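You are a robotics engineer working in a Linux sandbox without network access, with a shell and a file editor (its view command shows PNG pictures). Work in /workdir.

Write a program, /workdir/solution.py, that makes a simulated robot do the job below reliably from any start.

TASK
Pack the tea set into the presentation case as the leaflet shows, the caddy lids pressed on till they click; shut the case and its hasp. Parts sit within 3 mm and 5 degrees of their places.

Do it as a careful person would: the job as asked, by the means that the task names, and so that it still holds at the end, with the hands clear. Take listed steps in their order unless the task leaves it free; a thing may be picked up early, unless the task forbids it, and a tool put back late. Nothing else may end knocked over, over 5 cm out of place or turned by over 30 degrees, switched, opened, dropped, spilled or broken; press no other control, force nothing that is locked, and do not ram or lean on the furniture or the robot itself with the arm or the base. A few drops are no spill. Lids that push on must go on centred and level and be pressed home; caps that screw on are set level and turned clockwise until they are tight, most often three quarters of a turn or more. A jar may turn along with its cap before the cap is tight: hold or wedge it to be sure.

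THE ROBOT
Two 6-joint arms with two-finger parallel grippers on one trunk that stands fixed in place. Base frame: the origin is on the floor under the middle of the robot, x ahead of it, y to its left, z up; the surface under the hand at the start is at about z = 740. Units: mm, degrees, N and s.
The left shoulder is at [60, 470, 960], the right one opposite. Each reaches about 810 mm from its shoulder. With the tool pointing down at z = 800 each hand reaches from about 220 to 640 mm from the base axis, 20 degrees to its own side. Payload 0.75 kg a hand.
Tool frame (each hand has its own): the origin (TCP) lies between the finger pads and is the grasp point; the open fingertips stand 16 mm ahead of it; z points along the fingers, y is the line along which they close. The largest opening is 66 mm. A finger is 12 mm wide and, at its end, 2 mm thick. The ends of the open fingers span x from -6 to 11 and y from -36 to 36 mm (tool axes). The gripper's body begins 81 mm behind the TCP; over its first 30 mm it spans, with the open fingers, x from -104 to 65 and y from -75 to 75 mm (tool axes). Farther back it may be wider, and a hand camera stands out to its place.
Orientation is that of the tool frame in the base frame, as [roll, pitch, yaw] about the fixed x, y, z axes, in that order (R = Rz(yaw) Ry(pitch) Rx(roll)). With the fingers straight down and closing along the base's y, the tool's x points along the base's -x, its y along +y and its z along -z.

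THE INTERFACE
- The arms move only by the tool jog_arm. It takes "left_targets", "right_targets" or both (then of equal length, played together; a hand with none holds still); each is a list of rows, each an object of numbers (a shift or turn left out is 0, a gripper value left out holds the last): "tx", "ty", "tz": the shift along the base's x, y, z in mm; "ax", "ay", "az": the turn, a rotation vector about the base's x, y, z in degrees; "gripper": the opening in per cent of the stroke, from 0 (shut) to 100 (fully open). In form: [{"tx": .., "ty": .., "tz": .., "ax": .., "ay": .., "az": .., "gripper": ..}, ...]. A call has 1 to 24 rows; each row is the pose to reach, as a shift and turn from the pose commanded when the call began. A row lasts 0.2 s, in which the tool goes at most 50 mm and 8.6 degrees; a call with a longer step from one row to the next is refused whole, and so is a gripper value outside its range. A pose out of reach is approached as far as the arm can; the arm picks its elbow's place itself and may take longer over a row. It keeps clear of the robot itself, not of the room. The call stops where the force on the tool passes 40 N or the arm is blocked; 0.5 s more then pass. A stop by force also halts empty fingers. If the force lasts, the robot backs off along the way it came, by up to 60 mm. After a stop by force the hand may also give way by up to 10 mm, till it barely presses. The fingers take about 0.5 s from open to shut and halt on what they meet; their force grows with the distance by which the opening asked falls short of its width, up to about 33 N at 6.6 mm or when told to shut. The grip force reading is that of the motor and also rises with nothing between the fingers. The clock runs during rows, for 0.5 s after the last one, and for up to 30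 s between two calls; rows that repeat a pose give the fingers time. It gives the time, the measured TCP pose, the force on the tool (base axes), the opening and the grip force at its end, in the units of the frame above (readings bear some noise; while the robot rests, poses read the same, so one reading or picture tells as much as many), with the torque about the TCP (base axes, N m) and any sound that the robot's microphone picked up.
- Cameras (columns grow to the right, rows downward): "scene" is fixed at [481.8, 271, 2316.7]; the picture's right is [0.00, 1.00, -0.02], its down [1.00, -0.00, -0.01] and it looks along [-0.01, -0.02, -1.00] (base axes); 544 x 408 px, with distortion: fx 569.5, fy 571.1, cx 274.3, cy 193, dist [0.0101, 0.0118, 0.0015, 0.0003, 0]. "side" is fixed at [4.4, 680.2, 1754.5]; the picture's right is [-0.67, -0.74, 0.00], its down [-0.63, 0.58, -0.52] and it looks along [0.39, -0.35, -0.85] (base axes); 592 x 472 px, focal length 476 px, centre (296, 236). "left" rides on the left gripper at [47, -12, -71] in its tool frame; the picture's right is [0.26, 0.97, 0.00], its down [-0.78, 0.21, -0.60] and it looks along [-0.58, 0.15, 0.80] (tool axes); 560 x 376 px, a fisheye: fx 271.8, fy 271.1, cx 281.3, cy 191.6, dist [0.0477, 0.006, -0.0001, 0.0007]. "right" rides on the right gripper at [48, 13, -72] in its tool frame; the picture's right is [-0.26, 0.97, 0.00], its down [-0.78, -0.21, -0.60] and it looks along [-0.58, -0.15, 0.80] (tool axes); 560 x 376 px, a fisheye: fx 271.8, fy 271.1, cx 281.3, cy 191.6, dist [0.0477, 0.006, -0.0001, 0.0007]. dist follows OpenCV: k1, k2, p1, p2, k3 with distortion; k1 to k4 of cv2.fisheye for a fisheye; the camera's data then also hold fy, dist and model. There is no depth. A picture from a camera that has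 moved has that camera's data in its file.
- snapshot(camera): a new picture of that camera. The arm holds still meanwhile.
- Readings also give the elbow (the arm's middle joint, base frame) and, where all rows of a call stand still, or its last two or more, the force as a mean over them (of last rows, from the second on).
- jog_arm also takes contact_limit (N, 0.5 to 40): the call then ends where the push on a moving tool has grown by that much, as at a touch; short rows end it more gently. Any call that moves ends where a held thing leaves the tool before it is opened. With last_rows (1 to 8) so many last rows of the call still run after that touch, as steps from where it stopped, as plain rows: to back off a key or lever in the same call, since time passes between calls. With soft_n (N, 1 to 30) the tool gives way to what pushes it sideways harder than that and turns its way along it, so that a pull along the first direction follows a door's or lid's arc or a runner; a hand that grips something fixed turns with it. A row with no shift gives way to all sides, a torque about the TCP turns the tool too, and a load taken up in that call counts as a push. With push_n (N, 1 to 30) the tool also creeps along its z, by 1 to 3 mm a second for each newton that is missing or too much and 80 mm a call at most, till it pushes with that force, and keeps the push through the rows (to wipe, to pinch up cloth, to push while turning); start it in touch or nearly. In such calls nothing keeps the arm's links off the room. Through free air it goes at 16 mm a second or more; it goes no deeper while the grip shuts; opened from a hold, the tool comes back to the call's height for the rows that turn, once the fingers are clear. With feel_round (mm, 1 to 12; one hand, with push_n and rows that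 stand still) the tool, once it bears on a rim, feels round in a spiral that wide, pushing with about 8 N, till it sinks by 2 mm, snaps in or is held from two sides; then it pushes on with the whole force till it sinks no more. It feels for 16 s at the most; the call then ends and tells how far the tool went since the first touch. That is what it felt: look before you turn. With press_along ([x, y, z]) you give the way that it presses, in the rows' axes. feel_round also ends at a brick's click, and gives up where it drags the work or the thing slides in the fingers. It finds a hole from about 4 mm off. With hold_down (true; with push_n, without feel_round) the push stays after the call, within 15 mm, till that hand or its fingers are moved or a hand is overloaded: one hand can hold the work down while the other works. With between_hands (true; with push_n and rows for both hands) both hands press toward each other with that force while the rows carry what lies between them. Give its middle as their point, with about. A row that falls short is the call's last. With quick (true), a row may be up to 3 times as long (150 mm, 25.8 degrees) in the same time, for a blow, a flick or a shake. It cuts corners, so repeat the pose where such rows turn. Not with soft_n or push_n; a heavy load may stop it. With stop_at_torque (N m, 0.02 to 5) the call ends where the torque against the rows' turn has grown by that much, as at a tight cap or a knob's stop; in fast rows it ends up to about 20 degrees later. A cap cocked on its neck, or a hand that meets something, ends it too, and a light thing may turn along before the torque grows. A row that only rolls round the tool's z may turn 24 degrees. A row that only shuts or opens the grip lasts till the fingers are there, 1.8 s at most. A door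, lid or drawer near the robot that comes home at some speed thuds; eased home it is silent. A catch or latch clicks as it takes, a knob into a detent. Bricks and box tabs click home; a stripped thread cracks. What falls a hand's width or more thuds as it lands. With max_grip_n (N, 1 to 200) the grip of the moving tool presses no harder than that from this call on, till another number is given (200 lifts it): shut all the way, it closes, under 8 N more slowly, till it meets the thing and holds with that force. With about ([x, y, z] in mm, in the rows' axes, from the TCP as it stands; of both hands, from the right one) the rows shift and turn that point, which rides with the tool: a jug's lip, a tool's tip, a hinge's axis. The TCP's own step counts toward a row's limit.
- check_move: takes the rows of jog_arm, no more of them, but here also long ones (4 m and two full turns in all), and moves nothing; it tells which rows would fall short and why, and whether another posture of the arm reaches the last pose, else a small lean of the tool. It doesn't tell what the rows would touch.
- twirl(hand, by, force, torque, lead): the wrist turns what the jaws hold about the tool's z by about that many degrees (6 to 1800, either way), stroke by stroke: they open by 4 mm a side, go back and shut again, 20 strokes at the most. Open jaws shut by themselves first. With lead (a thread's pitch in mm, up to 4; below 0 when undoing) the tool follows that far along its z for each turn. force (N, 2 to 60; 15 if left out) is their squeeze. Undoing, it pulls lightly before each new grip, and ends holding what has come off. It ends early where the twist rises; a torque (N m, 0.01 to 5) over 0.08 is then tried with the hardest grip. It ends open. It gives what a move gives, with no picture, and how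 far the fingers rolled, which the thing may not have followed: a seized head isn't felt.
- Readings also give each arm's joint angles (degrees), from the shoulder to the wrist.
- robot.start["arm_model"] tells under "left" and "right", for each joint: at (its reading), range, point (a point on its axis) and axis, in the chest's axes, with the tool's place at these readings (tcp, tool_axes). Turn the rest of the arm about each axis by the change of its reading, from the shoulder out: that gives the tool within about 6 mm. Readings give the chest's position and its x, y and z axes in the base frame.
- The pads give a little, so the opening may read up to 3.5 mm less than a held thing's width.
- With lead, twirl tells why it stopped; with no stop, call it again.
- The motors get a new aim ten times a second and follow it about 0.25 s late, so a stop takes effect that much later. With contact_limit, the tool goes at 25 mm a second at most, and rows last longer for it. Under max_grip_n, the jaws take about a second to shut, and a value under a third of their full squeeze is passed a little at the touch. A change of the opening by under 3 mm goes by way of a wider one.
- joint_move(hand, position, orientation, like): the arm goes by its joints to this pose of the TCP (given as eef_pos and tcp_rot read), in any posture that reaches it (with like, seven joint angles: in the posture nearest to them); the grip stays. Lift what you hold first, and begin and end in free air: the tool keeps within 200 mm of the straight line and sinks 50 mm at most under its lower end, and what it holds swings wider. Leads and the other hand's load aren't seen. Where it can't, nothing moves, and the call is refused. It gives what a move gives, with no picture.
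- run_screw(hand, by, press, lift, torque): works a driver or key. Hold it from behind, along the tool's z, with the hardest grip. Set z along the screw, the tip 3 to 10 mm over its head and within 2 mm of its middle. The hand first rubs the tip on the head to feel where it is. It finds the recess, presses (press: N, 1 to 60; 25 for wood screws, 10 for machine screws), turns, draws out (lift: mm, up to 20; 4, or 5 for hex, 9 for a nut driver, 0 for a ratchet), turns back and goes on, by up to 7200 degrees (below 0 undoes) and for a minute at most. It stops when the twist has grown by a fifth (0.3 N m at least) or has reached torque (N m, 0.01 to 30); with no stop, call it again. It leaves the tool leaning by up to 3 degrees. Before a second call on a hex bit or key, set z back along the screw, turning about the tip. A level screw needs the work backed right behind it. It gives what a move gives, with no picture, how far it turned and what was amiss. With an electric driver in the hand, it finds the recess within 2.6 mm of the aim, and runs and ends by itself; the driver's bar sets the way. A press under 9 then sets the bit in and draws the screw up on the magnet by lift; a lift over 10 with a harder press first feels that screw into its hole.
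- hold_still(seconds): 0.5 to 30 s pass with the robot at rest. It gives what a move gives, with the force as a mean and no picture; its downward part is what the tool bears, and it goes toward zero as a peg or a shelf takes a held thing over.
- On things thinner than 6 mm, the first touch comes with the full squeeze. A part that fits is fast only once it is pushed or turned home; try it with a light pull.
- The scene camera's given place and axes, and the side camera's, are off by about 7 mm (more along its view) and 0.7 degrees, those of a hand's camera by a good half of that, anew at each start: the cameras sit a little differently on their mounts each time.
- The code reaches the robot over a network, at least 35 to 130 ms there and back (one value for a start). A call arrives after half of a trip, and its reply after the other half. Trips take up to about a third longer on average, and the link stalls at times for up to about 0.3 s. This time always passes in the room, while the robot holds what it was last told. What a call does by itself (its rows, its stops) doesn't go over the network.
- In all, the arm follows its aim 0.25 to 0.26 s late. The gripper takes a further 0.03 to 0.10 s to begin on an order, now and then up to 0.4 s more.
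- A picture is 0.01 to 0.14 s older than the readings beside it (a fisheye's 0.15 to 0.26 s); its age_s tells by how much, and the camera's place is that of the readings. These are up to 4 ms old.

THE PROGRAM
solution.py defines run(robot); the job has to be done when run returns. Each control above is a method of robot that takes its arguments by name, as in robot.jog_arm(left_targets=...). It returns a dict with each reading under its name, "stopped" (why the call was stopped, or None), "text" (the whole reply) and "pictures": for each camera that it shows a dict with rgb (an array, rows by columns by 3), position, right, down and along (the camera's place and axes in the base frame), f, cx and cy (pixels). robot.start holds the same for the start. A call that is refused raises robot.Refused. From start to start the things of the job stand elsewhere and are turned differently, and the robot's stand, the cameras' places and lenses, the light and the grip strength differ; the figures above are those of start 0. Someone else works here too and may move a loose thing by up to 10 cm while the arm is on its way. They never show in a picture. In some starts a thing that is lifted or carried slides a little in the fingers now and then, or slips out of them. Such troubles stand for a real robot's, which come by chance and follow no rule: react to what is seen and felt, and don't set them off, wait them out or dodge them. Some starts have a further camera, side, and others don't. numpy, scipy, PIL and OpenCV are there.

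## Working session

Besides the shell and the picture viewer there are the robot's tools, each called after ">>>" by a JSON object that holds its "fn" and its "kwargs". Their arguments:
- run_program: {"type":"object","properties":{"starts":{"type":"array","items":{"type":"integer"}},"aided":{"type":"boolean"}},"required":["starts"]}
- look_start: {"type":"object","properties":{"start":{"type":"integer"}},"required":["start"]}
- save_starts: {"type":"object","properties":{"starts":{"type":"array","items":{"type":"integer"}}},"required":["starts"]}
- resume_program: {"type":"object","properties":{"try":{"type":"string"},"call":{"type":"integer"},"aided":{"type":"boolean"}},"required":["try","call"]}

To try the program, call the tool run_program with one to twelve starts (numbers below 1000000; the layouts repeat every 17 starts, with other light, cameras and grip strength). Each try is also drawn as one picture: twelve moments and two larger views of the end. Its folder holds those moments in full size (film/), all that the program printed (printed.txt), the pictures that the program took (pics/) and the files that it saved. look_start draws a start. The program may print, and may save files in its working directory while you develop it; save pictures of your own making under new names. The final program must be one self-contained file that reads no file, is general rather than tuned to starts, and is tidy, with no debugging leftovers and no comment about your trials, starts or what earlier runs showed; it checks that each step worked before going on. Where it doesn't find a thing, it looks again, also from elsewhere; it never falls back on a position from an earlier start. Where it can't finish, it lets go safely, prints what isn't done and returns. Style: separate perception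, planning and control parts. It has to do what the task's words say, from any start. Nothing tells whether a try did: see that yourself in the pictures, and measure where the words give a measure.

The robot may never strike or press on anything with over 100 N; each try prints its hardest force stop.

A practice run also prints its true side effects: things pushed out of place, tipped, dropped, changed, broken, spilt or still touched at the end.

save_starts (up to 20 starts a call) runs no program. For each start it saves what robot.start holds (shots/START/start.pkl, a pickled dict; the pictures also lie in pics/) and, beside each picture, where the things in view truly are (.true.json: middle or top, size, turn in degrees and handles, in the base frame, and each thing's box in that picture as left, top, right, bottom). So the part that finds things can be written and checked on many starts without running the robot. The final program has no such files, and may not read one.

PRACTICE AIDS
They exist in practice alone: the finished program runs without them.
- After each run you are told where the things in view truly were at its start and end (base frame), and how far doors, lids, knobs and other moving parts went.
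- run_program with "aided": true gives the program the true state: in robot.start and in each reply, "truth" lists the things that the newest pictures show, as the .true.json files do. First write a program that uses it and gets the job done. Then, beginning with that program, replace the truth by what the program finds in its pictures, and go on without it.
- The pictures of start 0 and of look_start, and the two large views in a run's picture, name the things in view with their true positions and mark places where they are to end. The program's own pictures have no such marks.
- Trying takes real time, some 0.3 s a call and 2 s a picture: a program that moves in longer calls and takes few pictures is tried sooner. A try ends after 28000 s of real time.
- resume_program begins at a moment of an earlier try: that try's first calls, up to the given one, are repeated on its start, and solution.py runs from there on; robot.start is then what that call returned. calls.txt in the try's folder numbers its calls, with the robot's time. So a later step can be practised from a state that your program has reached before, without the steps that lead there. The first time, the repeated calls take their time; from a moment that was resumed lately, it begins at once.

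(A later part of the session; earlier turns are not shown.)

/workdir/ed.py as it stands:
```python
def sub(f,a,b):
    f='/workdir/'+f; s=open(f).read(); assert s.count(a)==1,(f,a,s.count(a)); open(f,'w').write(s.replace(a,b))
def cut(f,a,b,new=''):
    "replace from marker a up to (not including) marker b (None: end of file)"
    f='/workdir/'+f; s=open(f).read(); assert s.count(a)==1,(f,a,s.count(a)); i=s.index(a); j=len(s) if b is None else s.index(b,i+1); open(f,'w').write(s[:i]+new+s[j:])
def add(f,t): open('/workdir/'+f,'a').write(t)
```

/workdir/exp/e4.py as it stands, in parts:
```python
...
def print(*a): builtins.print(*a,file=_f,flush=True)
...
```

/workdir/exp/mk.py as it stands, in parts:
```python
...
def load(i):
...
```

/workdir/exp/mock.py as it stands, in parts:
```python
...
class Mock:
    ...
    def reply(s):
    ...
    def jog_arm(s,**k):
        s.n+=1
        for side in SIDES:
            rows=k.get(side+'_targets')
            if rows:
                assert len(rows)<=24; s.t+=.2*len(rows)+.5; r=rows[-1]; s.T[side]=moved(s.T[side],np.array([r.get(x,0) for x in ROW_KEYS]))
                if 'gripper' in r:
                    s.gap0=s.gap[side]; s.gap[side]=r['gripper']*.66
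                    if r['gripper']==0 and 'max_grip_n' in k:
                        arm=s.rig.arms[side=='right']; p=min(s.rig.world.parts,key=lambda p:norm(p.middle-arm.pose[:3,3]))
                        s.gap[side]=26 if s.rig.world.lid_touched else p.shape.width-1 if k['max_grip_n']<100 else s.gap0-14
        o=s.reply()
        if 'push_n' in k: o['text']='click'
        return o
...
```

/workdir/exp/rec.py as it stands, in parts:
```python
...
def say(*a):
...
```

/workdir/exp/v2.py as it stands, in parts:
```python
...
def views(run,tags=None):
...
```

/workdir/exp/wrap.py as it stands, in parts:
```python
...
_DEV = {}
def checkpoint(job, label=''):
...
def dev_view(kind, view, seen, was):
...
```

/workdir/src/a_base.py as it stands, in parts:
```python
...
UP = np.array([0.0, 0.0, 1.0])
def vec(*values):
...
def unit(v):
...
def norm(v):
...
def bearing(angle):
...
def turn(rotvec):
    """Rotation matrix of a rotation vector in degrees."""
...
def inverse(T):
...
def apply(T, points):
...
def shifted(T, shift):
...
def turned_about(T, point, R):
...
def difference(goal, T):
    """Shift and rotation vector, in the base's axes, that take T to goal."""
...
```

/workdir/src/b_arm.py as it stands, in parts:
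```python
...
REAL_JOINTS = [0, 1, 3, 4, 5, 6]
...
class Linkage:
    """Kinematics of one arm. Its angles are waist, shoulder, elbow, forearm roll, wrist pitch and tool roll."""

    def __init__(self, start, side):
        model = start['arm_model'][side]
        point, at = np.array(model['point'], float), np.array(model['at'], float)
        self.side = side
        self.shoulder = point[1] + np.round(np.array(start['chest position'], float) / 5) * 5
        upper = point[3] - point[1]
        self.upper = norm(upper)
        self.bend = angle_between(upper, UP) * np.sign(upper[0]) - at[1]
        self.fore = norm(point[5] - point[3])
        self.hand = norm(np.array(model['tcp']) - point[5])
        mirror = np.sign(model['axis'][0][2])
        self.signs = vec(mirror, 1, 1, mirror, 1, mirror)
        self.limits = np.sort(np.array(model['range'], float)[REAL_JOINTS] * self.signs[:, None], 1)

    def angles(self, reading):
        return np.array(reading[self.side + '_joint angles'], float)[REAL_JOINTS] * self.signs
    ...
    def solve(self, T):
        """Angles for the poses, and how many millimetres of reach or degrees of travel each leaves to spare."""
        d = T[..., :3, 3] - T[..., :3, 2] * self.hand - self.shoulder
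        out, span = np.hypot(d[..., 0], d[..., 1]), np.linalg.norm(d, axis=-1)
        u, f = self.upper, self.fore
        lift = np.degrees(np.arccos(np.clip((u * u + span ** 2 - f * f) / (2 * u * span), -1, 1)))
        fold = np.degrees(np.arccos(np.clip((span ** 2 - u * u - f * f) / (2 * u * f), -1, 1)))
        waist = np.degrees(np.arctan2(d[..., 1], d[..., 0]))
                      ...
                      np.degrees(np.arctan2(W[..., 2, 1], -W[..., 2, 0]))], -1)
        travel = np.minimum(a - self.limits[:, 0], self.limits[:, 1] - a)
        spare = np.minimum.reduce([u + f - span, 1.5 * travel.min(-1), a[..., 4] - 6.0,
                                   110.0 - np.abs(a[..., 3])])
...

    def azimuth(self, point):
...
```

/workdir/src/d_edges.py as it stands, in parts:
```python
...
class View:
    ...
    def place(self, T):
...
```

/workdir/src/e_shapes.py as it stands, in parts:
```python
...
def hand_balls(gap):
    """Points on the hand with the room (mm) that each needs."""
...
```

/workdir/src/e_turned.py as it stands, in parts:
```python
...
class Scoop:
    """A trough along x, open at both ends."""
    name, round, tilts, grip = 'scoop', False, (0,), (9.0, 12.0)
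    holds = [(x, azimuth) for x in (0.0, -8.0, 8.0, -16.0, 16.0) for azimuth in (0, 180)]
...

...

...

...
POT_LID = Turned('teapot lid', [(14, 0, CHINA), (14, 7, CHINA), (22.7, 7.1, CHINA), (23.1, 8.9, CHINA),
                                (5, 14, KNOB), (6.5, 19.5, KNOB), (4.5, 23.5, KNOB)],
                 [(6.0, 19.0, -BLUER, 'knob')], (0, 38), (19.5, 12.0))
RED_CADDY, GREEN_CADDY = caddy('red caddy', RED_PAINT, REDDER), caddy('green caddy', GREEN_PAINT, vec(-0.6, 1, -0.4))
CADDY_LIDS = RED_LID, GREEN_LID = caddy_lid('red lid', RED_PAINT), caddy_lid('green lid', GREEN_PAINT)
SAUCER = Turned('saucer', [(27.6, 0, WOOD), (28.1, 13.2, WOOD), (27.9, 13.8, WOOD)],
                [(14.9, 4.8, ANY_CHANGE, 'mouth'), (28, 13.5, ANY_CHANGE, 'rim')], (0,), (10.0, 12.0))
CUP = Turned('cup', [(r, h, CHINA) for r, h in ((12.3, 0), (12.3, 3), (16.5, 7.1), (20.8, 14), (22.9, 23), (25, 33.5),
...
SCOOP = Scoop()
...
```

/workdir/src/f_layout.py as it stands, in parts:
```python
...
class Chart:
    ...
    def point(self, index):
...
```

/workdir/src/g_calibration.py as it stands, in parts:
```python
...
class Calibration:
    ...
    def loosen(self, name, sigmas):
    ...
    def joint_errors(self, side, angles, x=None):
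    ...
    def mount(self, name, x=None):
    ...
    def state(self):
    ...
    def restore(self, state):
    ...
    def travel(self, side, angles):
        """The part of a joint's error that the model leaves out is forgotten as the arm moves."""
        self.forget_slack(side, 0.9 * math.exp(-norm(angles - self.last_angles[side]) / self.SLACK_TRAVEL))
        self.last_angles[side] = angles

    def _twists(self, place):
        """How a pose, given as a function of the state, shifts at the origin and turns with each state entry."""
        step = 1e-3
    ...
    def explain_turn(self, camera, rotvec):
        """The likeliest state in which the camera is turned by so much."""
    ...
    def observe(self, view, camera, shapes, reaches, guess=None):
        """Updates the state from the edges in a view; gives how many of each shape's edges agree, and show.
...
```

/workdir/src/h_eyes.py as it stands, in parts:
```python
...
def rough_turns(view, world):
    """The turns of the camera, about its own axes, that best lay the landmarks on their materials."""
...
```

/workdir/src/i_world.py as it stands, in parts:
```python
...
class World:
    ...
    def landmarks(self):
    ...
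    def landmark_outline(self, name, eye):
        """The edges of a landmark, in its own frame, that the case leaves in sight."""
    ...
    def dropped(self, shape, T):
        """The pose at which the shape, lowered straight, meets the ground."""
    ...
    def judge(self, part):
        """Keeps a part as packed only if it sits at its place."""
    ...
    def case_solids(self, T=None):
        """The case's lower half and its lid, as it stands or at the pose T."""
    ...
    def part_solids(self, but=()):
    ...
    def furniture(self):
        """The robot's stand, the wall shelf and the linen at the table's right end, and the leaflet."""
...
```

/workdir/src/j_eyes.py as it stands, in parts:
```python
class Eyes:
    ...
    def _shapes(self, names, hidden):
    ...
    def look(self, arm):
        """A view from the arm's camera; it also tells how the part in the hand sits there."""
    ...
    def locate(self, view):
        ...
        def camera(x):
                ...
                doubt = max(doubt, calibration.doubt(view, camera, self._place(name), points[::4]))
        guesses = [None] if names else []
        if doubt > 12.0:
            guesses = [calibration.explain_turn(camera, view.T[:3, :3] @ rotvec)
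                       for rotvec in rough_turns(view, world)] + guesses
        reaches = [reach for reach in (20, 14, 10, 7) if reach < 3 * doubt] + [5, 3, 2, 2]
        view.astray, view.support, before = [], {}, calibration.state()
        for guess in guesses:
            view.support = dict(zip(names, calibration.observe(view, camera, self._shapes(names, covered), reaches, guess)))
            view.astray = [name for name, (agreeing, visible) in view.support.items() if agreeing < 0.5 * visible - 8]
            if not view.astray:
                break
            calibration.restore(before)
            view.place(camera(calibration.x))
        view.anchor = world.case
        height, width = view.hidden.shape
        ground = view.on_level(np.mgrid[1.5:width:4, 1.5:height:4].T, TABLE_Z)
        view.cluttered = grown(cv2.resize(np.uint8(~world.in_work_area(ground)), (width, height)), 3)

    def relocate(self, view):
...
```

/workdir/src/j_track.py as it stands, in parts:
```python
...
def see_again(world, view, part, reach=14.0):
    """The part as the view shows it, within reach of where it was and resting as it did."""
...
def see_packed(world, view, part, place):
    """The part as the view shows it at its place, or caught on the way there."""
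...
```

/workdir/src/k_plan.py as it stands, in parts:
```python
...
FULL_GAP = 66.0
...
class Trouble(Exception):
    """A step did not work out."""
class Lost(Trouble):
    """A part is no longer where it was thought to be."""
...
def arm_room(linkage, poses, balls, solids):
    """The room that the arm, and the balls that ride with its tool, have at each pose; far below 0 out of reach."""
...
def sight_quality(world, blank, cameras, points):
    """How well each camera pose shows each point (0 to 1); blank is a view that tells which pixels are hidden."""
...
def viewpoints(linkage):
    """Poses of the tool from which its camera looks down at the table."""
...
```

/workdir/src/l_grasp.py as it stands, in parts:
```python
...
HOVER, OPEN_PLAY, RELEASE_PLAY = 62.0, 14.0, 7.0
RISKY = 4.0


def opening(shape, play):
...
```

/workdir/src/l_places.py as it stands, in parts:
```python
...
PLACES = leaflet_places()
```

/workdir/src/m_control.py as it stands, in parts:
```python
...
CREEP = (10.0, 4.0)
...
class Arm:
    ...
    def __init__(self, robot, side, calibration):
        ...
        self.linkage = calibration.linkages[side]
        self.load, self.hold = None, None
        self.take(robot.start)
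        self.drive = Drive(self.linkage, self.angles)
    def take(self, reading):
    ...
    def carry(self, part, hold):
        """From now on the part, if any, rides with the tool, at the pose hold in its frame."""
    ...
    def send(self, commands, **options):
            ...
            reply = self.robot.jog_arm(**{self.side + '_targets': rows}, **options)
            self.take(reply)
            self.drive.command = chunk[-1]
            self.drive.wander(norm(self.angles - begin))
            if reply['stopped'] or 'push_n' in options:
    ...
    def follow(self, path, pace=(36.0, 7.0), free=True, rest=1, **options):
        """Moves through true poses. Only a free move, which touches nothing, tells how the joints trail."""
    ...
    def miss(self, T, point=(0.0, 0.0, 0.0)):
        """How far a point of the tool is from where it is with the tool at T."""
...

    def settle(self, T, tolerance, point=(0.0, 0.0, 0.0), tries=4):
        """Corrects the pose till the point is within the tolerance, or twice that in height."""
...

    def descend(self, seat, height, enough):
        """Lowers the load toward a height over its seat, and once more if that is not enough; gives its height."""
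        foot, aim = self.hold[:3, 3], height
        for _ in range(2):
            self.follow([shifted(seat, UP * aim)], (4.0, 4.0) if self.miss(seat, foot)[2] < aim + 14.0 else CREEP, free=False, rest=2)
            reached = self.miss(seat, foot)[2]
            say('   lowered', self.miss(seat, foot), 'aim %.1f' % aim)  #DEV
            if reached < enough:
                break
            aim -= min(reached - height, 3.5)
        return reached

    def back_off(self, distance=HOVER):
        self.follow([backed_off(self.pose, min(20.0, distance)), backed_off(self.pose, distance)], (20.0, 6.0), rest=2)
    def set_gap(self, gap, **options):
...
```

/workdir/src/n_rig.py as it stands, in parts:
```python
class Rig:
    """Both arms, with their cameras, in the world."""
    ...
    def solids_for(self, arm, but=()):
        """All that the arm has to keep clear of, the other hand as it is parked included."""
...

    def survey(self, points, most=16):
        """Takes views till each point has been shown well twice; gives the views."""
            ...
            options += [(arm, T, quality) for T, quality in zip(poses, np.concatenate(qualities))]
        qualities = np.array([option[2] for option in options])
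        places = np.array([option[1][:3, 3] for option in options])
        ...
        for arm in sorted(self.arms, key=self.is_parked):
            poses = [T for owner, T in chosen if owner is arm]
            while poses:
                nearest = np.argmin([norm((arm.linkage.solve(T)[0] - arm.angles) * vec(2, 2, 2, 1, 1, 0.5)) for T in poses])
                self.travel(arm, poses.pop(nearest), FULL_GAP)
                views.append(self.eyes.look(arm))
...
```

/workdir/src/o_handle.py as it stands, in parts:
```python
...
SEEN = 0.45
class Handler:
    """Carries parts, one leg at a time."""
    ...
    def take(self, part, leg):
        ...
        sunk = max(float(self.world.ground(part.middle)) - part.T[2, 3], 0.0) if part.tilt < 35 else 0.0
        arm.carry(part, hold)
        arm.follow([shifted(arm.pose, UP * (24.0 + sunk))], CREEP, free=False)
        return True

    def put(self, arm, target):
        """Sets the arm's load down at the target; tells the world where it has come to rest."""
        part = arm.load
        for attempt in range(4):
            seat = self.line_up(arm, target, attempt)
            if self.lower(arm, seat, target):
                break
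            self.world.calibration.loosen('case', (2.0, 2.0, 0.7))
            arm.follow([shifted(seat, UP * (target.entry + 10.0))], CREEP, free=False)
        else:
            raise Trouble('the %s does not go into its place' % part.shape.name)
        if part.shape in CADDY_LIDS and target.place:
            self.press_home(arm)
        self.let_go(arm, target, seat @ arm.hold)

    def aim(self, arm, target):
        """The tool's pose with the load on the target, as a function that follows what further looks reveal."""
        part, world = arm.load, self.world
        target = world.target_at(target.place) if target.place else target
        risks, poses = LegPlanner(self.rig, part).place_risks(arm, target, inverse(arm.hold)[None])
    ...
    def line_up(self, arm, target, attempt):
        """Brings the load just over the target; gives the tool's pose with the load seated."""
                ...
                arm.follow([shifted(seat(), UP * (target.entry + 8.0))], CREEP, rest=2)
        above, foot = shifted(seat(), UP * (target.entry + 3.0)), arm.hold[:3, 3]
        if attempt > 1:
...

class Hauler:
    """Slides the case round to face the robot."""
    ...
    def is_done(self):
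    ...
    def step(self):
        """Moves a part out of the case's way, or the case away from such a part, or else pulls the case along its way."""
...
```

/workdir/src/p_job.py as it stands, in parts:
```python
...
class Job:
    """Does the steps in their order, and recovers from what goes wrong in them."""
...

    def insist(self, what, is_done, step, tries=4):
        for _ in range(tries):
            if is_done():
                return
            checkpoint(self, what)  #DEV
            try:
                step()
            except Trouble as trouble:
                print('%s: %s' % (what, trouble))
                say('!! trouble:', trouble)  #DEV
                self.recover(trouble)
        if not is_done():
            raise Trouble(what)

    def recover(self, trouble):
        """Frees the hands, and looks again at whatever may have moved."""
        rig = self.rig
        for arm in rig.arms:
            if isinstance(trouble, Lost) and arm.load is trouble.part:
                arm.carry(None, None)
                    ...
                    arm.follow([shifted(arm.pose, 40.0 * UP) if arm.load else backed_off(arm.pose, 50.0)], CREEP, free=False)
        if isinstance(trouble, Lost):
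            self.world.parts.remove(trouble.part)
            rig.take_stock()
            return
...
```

```bash
cd /workdir && cat > /tmp/p2.py <<'EOF'
from ed import *
sub('src/b_arm.py','''        self.limits = np.sort(np.array(model['range'], float)[REAL_JOINTS] * self.signs[:, None], 1)
''','''        self.limits = np.sort(np.array(model['range'], float)[REAL_JOINTS] * self.signs[:, None], 1)
        self.errors = np.zeros(6)  # how far the joints truly stand beyond what their motors read
''')
sub('src/b_arm.py','''        travel = np.minimum(a - self.limits[:, 0], self.limits[:, 1] - a)
''','''        travel = np.minimum(a - self.errors - self.limits[:, 0], self.limits[:, 1] - a + self.errors) - 0.5
''')
sub('src/g_calibration.py','''        self.last_angles[side] = angles

    def _twists''','''        self.last_angles[side] = angles
        self.linkages[side].errors = self.joint_errors(side, angles)

    def _twists''')
cut('src/j_eyes.py','        guesses = [None] if names else []','        view.anchor = world.case','''        guesses = [None] if names else []
        if doubt > 12.0:
            guesses += [calibration.explain_turn(camera, view.T[:3, :3] @ rotvec) for rotvec in rough_turns(view, world)]
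        reaches = [reach for reach in (20, 14, 10, 7) if reach < 3 * doubt] + [5, 3, 2, 2]
        before, fits = calibration.state(), []
        for guess in guesses:
            counts = calibration.observe(view, camera, self._shapes(names, covered), reaches, guess)
            fits.append((np.sum(counts, 0) @ vec(1.0, -0.62), dict(zip(names, counts)), calibration.state()))
            calibration.restore(before)
            if np.sum(counts, 0) @ vec(1.0, -0.85) > 0.0 and fits[-1][0] > 25.0:
                break
        merit, view.support, after = max(fits, key=lambda fit: fit[0], default=(0.0, {}, before))
        view.astray = [name for name, (agreeing, visible) in view.support.items()
                       if agreeing < (0.6 if name == 'case' else 0.5) * visible - 8]
        if not view.astray and (doubt < 20.0 or merit > 12.0):
            calibration.restore(after)
        view.place(camera(calibration.x))
''')
cut('src/n_rig.py','    def survey(self, points, most=16):','        qualities = np.array([option[2]','''    def outlooks(self, arm, points):
        """The poses from which the arm's camera can look down at the table, each with how well it shows each point."""
        poses = viewpoints(arm.linkage)
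        poses = poses[arm_room(arm.linkage, poses, hand_balls(FULL_GAP), self.solids_for(arm)) > 25.0]
        cameras = poses @ self.calibration.mount(arm.side)
        return poses, np.concatenate([sight_quality(self.world, self.eyes.blank[arm.side], cameras[i:i + 100], points)
                                      for i in range(0, len(poses), 100)])

    def acquaint(self, arm):
        """Takes the view that shows most of the landmarks, to learn the arm's errors."""
        world = self.world
        points = np.vstack([apply(T, world.landmark_outline(name, 900.0 * UP).point[::3] + UP)
                            for name, T in world.landmarks().items()])
        poses, qualities = self.outlooks(arm, points)
        self.travel(arm, poses[np.sqrt(qualities).sum(1).argmax()], FULL_GAP)
        return self.eyes.look(arm)

    def survey(self, points, most=16):
        """Takes views till each point has been shown well twice; gives the views."""
        options = [(arm, T, quality) for arm in self.arms for T, quality in zip(*self.outlooks(arm, points))]
''')
sub('src/n_rig.py','''            poses = [T for owner, T in chosen if owner is arm]
''','''            poses = [T for owner, T in chosen if owner is arm]
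            if not self.world.parts:
                views.append(self.acquaint(arm))
''')
EOF
./py /tmp/p2.py; ./py exp/sr.py 023_start14 36 | tail -11
```

```text
15 left {'c': '12/13', 'l': '27/32'} [] j [ 0.5  0.2 -0.1  0.4  0.2 -1.8] st [-0.   0.1  1.8  0.  -0.   0. ] case [495.7 -29.6 -87. ]
18 right {'r': '21/22'} [] j [0. 0. 0. 0. 0. 0.] st [0. 0. 0. 0. 0. 0.] case [495.7 -29.6 -87. ]
20 right {'c': '34/36', 'r': '73/80'} [] j [ 1.1  0.6 -0.7 -3.2 -1.4  5. ] st [ 0.   0.2 -0.1 -0.  -0.   0. ] case [494.7 -30.9 -87.1]
22 right {'r': '46/52'} [] j [ 1.3  0.4 -0.5 -3.3 -1.3  5.3] st [ 0.   0.2 -0.3 -0.  -0.   0. ] case [493.9 -31.6 -87.2]
24 right {'r': '65/71'} [] j [ 1.3  0.3 -0.3 -3.4 -1.2  5.4] st [ 0.1  0.2 -0.3 -0.  -0.   0. ] case [493.  -32.3 -87.3]
26 right {'c': '19/20', 'r': '27/28'} [] j [ 1.4  0.3 -0.5 -3.4 -1.2  5.5] st [ 0.1  0.2 -0.2 -0.  -0.   0. ] case [493.4 -32.  -87.2]
28 right {} [] j [ 1.4  0.3 -0.5 -3.4 -1.2  5.5] st [ 0.1  0.2 -0.2 -0.  -0.   0. ] case [493.4 -32.  -87.2]
30 right {'c': '25/27', 'r': '74/80'} [] j [ 1.3  0.1 -0.2 -3.3 -1.3  5.4] st [ 0.1  0.1 -0.  -0.   0.   0. ] case [493.  -32.1 -87.3]
32 right {'c': '334/347', 'l': '4/6', 'r': '68/74'} [] j [ 1.4  0.2 -0.1 -3.4 -1.4  5.6] st [ 0.1  0.2  0.8 -0.   0.   0. ] case [493.2 -32.1 -87.2]
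34 right {'c': '88/91', 'r': '87/94'} [] j [ 1.2  0.2  0.  -3.3 -1.5  5.4] st [ 0.1  0.4  1.1 -0.   0.   0. ] case [493.3 -32.6 -87.2]
36 right {'c': '224/228', 'l': '13/16', 'r': '16/30'} [] j [ 1.3  0.3 -0.1 -3.3 -1.4  5.3] st [ 0.1  0.3  1.  -0.   0.   0. ] case [493.7 -32.2 -87.2]
```

```bash
cd /workdir && cat > /tmp/p3.py <<'EOF'
from ed import *
cut('src/o_handle.py','    def put(self, arm, target):','    def aim(self','''    def put(self, arm, target):
        """Sets the arm's load down at the target; tells the world where it has come to rest."""
        part = arm.load
        for attempt in range(6):
            seat = self.line_up(arm, target, attempt)
            if self.enter(arm, seat, target):
                break
            self.world.calibration.loosen('case', (2.0, 2.0, 0.7))
            arm.follow([shifted(seat, UP * (target.entry + 10.0))], CREEP, free=False)
        else:
            raise Trouble('the %s does not go into its place' % part.shape.name)
        stop = stop_height(arm, target)
        if part.shape in CADDY_LIDS and target.place:
            self.press_home(arm, seat)
        elif arm.height_over(seat) > stop + 1.5:
            arm.descend(seat, stop, stop + 2.0)
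        self.let_go(arm, target, seat)

''')
cut('src/o_handle.py','        above, foot = shifted(seat()','class Hauler','''        return seat()

    def enter(self, arm, seat, target, style='tilt'):
        """Takes the load past the rim of its place; tells whether it has gone in, as far as its height can tell."""
        foot, stop = arm.hold[:3, 3], stop_height(arm, target)
        path = way_in(self.rig, arm, seat, target, style)
        arm.follow(path[:1], CREEP, rest=2)
        arm.settle(path[0], 0.9 if target.place else 2.5, foot, 4)
        say('   above', arm.miss(path[0], foot), 'stop %.1f' % stop)  #DEV
        if not target.place:
            return True
        arm.follow(path[1:], (2.5, 2.5), free=False, rest=2)
        say('   entered', arm.miss(seat, foot), 'entry', target.entry, 'turn', difference(arm.pose, seat)[3:])  #DEV
        passed = max(target.entry - 4.0, stop + 1.5)
        if arm.height_over(seat) > passed:
            arm.descend(seat, max(target.entry - 9.0, stop - 0.5), 1000.0)
        return arm.height_over(seat) < passed

    def press_home(self, arm, seat):
        """Presses a caddy's lid down, harder and harder till it clicks."""
        inward = -bearing(arm.linkage.azimuth(seat[:3, 3]))
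        for depth in (2.0, 9.0, 17.0, 26.0, 36.0):
            if not arm.clicked:
                arm.follow([shifted(seat, depth * (0.25 * inward - UP))], (5.0, 4.0), free=False, rest=3)
                say('   pressed', depth, arm.miss(seat, arm.hold[:3, 3]), arm.force, arm.clicked)  #DEV
        arm.follow([arm.pose], CREEP, free=False, rest=2)
        say('   eased', arm.miss(seat, arm.hold[:3, 3]), arm.force)  #DEV
        self.world.calibration.loosen('case', (2.0, 2.0, 0.7))

    def let_go(self, arm, target, seat):
        """Opens the fingers, backs off, and sees how the part has come to rest."""
        part, place, world = arm.load, target.place, self.world
        T, gap = seat @ arm.hold, opening(part.shape, RELEASE_PLAY)
        for _ in range(3):
            arm.set_gap(gap)
            if arm.gap > gap - 3.5:
                break
            say('   wedged', arm.gap, arm.height_over(seat))  #DEV
            arm.set_gap(0.0)
            arm.follow([shifted(arm.pose, 3.0 * UP)], CREEP, free=False, rest=2)
        arm.carry(None, None)
        part.T, part.place = T if place else world.dropped(part.shape, T), place
        arm.back_off()
        if place:
            world.calibration.loosen('case', (0.7, 0.7, 0.25))
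        view = self.eyes.look(arm)
        seen = see_packed(world, view, part, place) if place else see_again(world, view, part)
        dev_view('left', view, seen, part)  #DEV
        if seen.merit < SEEN:
            part.place = None
            raise Lost(part, 'is not seen where it was set down')
        part.T = seen.T
        if place:
            world.judge(part)


''')
add('src/l_grasp.py','''

def stop_height(arm, target):
    """How high over its seat the arm's load hangs when it is seated or the fingertips are about to meet the rim."""
    tips = apply(inverse(arm.hold), hand_balls(arm.gap)[:, :3])[:, 2].min()
    return max(target.sunk + 0.4 - tips, 0.0)


def way_in(rig, arm, seat, target, style='tilt'):
    """The tool's poses that take its load from just over the rim to just under it.

    A part with a sharp foot goes in tipped: its low edge dips behind the rim and slides to the wall; then it is righted.
    """
    shape, foot = arm.load.shape, apply(seat, arm.hold[:3, 3])
    lowest = stop_height(arm, target) - target.entry

    def posed(way, tilt, shift, height):
        tipped = turned_about(seat, foot, turn(np.cross(UP, way) * tilt))
        return shifted(tipped, way * shift + UP * (target.entry + max(height, lowest)))

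    way = unit(np.cross(seat[:3, 1], UP))
    if target.place and shape in SHARP_FEET and style == 'tilt':
        tilt, solids = SHARP_FEET[shape], rig.world.furniture() + rig.world.case_solids()[1:] + rig.world.part_solids([arm.load])
        ways = [way, -way]
        rooms = [min(arm_room(arm.linkage, [posed(way, tilt, -2.0, 5.0), posed(way, tilt, 2.5, -1.0)],
                              hand_balls(arm.gap)[hand_balls(arm.gap)[:, 2] < 0.0], solids).min(), 8.0)
                 + way @ bearing(arm.linkage.azimuth(foot)) for way in ways]
        way = ways[np.argmax(rooms)]
        say('   way', way, np.round(rooms, 1))  #DEV
        if max(rooms) > -1.0:
            return [posed(way, *step) for step in ((tilt, -2.0, 5.5), (tilt, -2.0, -2.0), (tilt, 2.8, -4.0),
                                                   (0.0, 1.5, -5.5), (0.0, 0.0, -7.0))]
    return [posed(way, 0.0, 0.0, 3.0), posed(way, 0.0, 0.0, -7.0)]
''')
sub('src/l_grasp.py','RISKY = 4.0\n','RISKY = 4.0\nSHARP_FEET = {RED_CADDY: 8.0, GREEN_CADDY: 8.0, RED_LID: 8.0, GREEN_LID: 8.0, POT_LID: 8.0, SAUCER: 6.0, SCOOP: 3.0}\n')
sub('src/m_control.py','''    def settle(self, T''','''    def height_over(self, seat):
        """How far the load's foot is above where it is with the tool at the seat."""
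        return self.miss(seat, self.hold[:3, 3])[2]

    def settle(self, T''')
cut('src/m_control.py','    def descend(self','    def back_off','''    def descend(self, seat, height, enough):
        """Lowers the load toward a height over its seat, and once more if that is not enough."""
        aim = height
        for _ in range(2):
            self.follow([shifted(seat, UP * aim)], (4.0, 4.0) if self.height_over(seat) < aim + 14.0 else CREEP, free=False, rest=2)
            say('   lowered', self.miss(seat, self.hold[:3, 3]), 'aim %.1f' % aim)  #DEV
            if self.height_over(seat) < enough:
                break
            aim -= min(self.height_over(seat) - height, 3.5)

''')
sub('src/m_control.py','''        self.load, self.hold = None, None
        self.take(robot.start)''','''        self.load, self.hold, self.clicked = None, None, False
        self.take(robot.start)''')
sub('src/m_control.py','''            self.take(reply)
''','''            self.take(reply)
            self.clicked |= any(sound in (reply.get('heard') or '') for sound in ('snap', 'click'))
''')
sub('src/o_handle.py','''        arm.carry(part, hold)
''','''        arm.carry(part, hold)
        arm.clicked = False
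''')
sub('src/e_turned.py',"(0,), (10.0, 12.0))","(0,), (11.5, 12.0))")
sub('src/e_turned.py',"(0,), (9.0, 12.0)","(0,), (10.0, 12.0)")
cut('src/p_job.py','    def insist(self','    def recover(','''    def insist(self, what, is_done, step, tries=4):
        trouble = None
        for _ in range(tries):
            try:
                if trouble:
                    self.recover(trouble)
                    trouble = None
                if is_done():
                    return
                checkpoint(self, what)  #DEV
                step()
            except Trouble as raised:
                trouble = raised
                print('%s: %s' % (what, trouble))
                say('!! trouble:', trouble)  #DEV
        if trouble or not is_done():
            raise Trouble(what)

''')
sub('src/p_job.py','''        if isinstance(trouble, Lost):
            self.world.parts.remove(trouble.part)
''','''        if isinstance(trouble, Lost):
            self.world.parts = [part for part in self.world.parts if part is not trouble.part]
''')
EOF
./py /tmp/p3.py; cat > exp/e16.py <<'EOF'

import os as _os
_START = int(_os.getcwd().split('start')[-1]) if 'start' in _os.getcwd() else 3
_RNG = np.random.default_rng(_START)
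def _truth(robot, name, near):
    c = [t for t in robot.last.get('truth') or [] if name in t['name']]
    return min(([t['centre'], t['tilt']] for t in c), key=lambda t: norm(np.array(t[0]) - near), default=None)
def _offset():
    return _RNG.choice([0.0, 1.5, 2.5]) * bearing(_RNG.uniform(0, 360))
def trials(self, arm, target, count):
    for k in range(count):
        style = 'plain' if k % 4 == 3 else 'tilt'
        seat = self.line_up(arm, target, k); off = _offset() * (style == 'tilt')
        ok = self.enter(arm, shifted(seat, off), target, style)
        say('TRIAL', arm.load.shape.name, style, off[:2], ok, 'h %.1f' % arm.height_over(seat), 'clicked' if arm.clicked else '')
        if arm.clicked: return
        self.world.calibration.loosen('case', (1.0, 1.0, 0.3))
        arm.follow([shifted(arm.pose, UP * (target.entry + 9.0 - arm.height_over(seat)))], CREEP, free=False)
_put = Handler.put
def put(self, arm, target):
    part = arm.load
    if target.place and part.shape in (RED_CADDY, RED_LID):
        trials(self, arm, target, 10)
        if arm.clicked:
            return self.let_go(arm, target, arm.pose)
    if target.place and part.shape in (SAUCER, SCOOP):
        k = _DEV[part.shape] = _DEV.get(part.shape, 0) + 1
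        seat = self.line_up(arm, target, 0); off = _offset(); stop = stop_height(arm, target)
        ok = self.enter(arm, shifted(seat, off), target); h = arm.height_over(seat)
        self.let_go(arm, target, seat)
        say('TRIAL', part.shape.name, off[:2], ok, 'h %.1f stop %.1f' % (h, stop), bool(part.place), _truth(_DEV['robot'], 'saucer', part.middle) if part.shape is SAUCER else '')
        if k < 6: part.place = None
        return
    _put(self, arm, target)
Handler.put = put
PLACES[:] = [PLACES[5], PLACES[7]] if _START % 17 in (9, 14, 3) else [PLACES[11], PLACES[17]]
Job.shut = lambda self: None
_stock = Rig.take_stock
def take_stock(self):
    _DEV['stock'] = _DEV.get('stock', 0) + 1
    if _DEV['stock'] > 3: raise SystemError('too many surveys')
    _stock(self)
Rig.take_stock = take_stock
EOF
./build exp/rec.py exp/wrap.py exp/e13.py exp/e16.py; sed -i "s/if 'push_n' in k: o\['text'\]='click'/o['heard']='snap' if s.n%7==0 else None/" exp/mock.py; cat exp/smoke.py; ./py exp/mock.py 14 v | grep -A3 "way \[" | head -40
```

```text
3328 solution.py
"runs a dev script's run() on the mock"
import sys; script=sys.argv[1]; sys.argv+=['v']
from mock import *
job,m=mock_job(int(sys.argv[2])); import pickle as _pickle
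G.update(dev_begin=lambda r:(m,job),_pickle=_pickle); G['Rig']=lambda r:job.rig; G['Job']=lambda r:job
exec(open(script).read(),G); os.chdir('/tmp'); G['run'](m); print('calls',m.n)Traceback (most recent call last):
  File "/workdir/exp/mock.py", line 76, in <module>
    try: job.work()
         ~~~~~~~~^^
  File "/workdir/src/p_job.py", line 20, in work
    self.insist('packing the ' + place.name, lambda: world.packed(place), lambda: self.fill(place), 12)
    ~~~~~~~~~~~^^^^^^^^^^^^^^^^^^^^^^^^^^^^^^^^^^^^^^^^^^^^^^^^^^^^^^^^^^^^^^^^^^^^^^^^^^^^^^^^^^^^^^^^
  File "/workdir/src/p_job.py", line 40, in insist
    step()
    ~~~~^^
  File "/workdir/src/p_job.py", line 20, in <lambda>
    self.insist('packing the ' + place.name, lambda: world.packed(place), lambda: self.fill(place), 12)
                                                                                  ~~~~~~~~~^^^^^^^
  File "/workdir/src/p_job.py", line 76, in fill
    self.handler.carry(part, leg)
    ~~~~~~~~~~~~~~~~~~^^^^^^^^^^^
  File "/workdir/src/o_handle.py", line 18, in carry
    if self.take(part, leg):
       ~~~~~~~~~^^^^^^^^^^^
  File "/workdir/src/o_handle.py", line 24, in take
    self.rig.travel(arm, backed_off(part.T @ leg.grasp, HOVER), opening(shape, OPEN_PLAY))
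    ~~~~~~~~~~~~~~~^^^^^^^^^^^^^^^^^^^^^^^^^^^^^^^^^^^^^^^^^^^^^^^^^^^^^^^^^^^^^^^^^^^^^^^
  File "/workdir/src/n_rig.py", line 39, in travel
    self._go(arm, goal, self.solids_for(arm, [arm.load]), gap)
    ~~~~~~~~^^^^^^^^^^^^^^^^^^^^^^^^^^^^^^^^^^^^^^^^^^^^^^^^^^
  File "/workdir/src/n_rig.py", line 45, in _go
    stopped = arm.follow(route, rest=2, gap=gap)['stopped']
              ~~~~~~~~~~^^^^^^^^^^^^^^^^^^^^^^^^
  File "/workdir/src/m_control.py", line 121, in follow
    goals = self.calibration.angles_for(self.side, np.array(path))[0]
            ~~~~~~~~~~~~~~~~~~~~~~~~~~~^^^^^^^^^^^^^^^^^^^^^^^^^^^
  File "/workdir/src/g_calibration.py", line 84, in angles_for
    true, spare = self.linkages[side].solve(inverse(self.stand(side)) @ T)
                  ~~~~~~~~~~~~~~~~~~~~~~~~~^^^^^^^^^^^^^^^^^^^^^^^^^^^^^^^
  File "/workdir/src/b_arm.py", line 80, in solve
    travel = np.minimum(a - self.errors - self.limits[:, 0], self.limits[:, 1] - a + self.errors) - 0.5
                            ^^^^^^^^^^^
AttributeError: 'Linkage' object has no attribute 'errors'
```

```bash
cd /workdir && ./py - <<'EOF'
from ed import *
sub('src/b_arm.py','''        self.errors = np.zeros(6)  # how far the joints truly stand beyond what their motors read
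''','')
sub('src/b_arm.py','''wrist pitch and tool roll."""
''','''wrist pitch and tool roll."""
    errors = np.zeros(6)  # how far the joints truly stand beyond what their motors read
''')
EOF
./py exp/mock.py 14 v | grep -A2 "way \[\|FAIL\|^calls" | cut -c1-150 | head -44; ./build exp/rec.py exp/wrap.py exp/e13.py exp/e16.py
```

```text
   way [ 0.99 -0.16 -0.  ] [7.1 8.9]
   above [-0.  0. -0.] stop 0.0
   entered [-0.  0. -0.] entry 7.0 turn [0. 0. 0.]
--
   way [-0.23 -0.97  0.  ] [-999.2    7.2]
   above [-0. -0. -0.] stop 0.3
   entered [-0. -0. 21.] entry 28.0 turn [-0.  0.  0.]
--
   way [-0.22  0.98  0.  ] [ 8.3 -0.6]
   above [-0. -0. -0.] stop 0.0
   entered [-0. -0. 21.] entry 28.0 turn [-0.  0. -0.]
--
   way [-0.47 -0.88  0.  ] [-999.1    7.1]
   above [-0. -0. -0.] stop 0.0
   entered [-0.  -0.   5.5] entry 12.5 turn [-0.  0.  0.]
--
   way [-0.46  0.89 -0.  ] [7.9 8.1]
   above [-0. -0. -0.] stop 0.0
   entered [-0.  -0.   5.5] entry 12.5 turn [-0.  0. -0.]
--
   way [ 0.66 -0.75  0.  ] [9. 7.]
   above [-0.  0. -0.] stop 0.9
   entered [-0.  0.  1.] entry 8.0 turn [0. 0. 0.]
--
   way [-0.63 -0.77  0.  ] [-999.    7.]
   above [-0.   -0.   -0.01] stop 1.8
   entered [-0.   -0.    1.81] entry 8.0 turn [-0.  0.  0.]
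--
   way [ 0.56  0.83 -0.  ] [9. 7.]
   above [-0. -0. -0.] stop 0.9
   entered [-0. -0.  1.] entry 8.0 turn [-0.  0. -0.]
--
   way [ 0.86  0.52 -0.  ] [9. 7.]
   above [-0. -0. -0.] stop 0.9
   entered [-0. -0.  1.] entry 8.0 turn [-0.  0. -0.]
--
   way [-0.05  1.    0.  ] [7.3 7.3]
   above [-0. -0. -0.] stop 0.4
   entered [-0.  -0.   0.4] entry 6.0 turn [-0.  0. -0.]
--
calls 402 cpu 48
3328 solution.py
```

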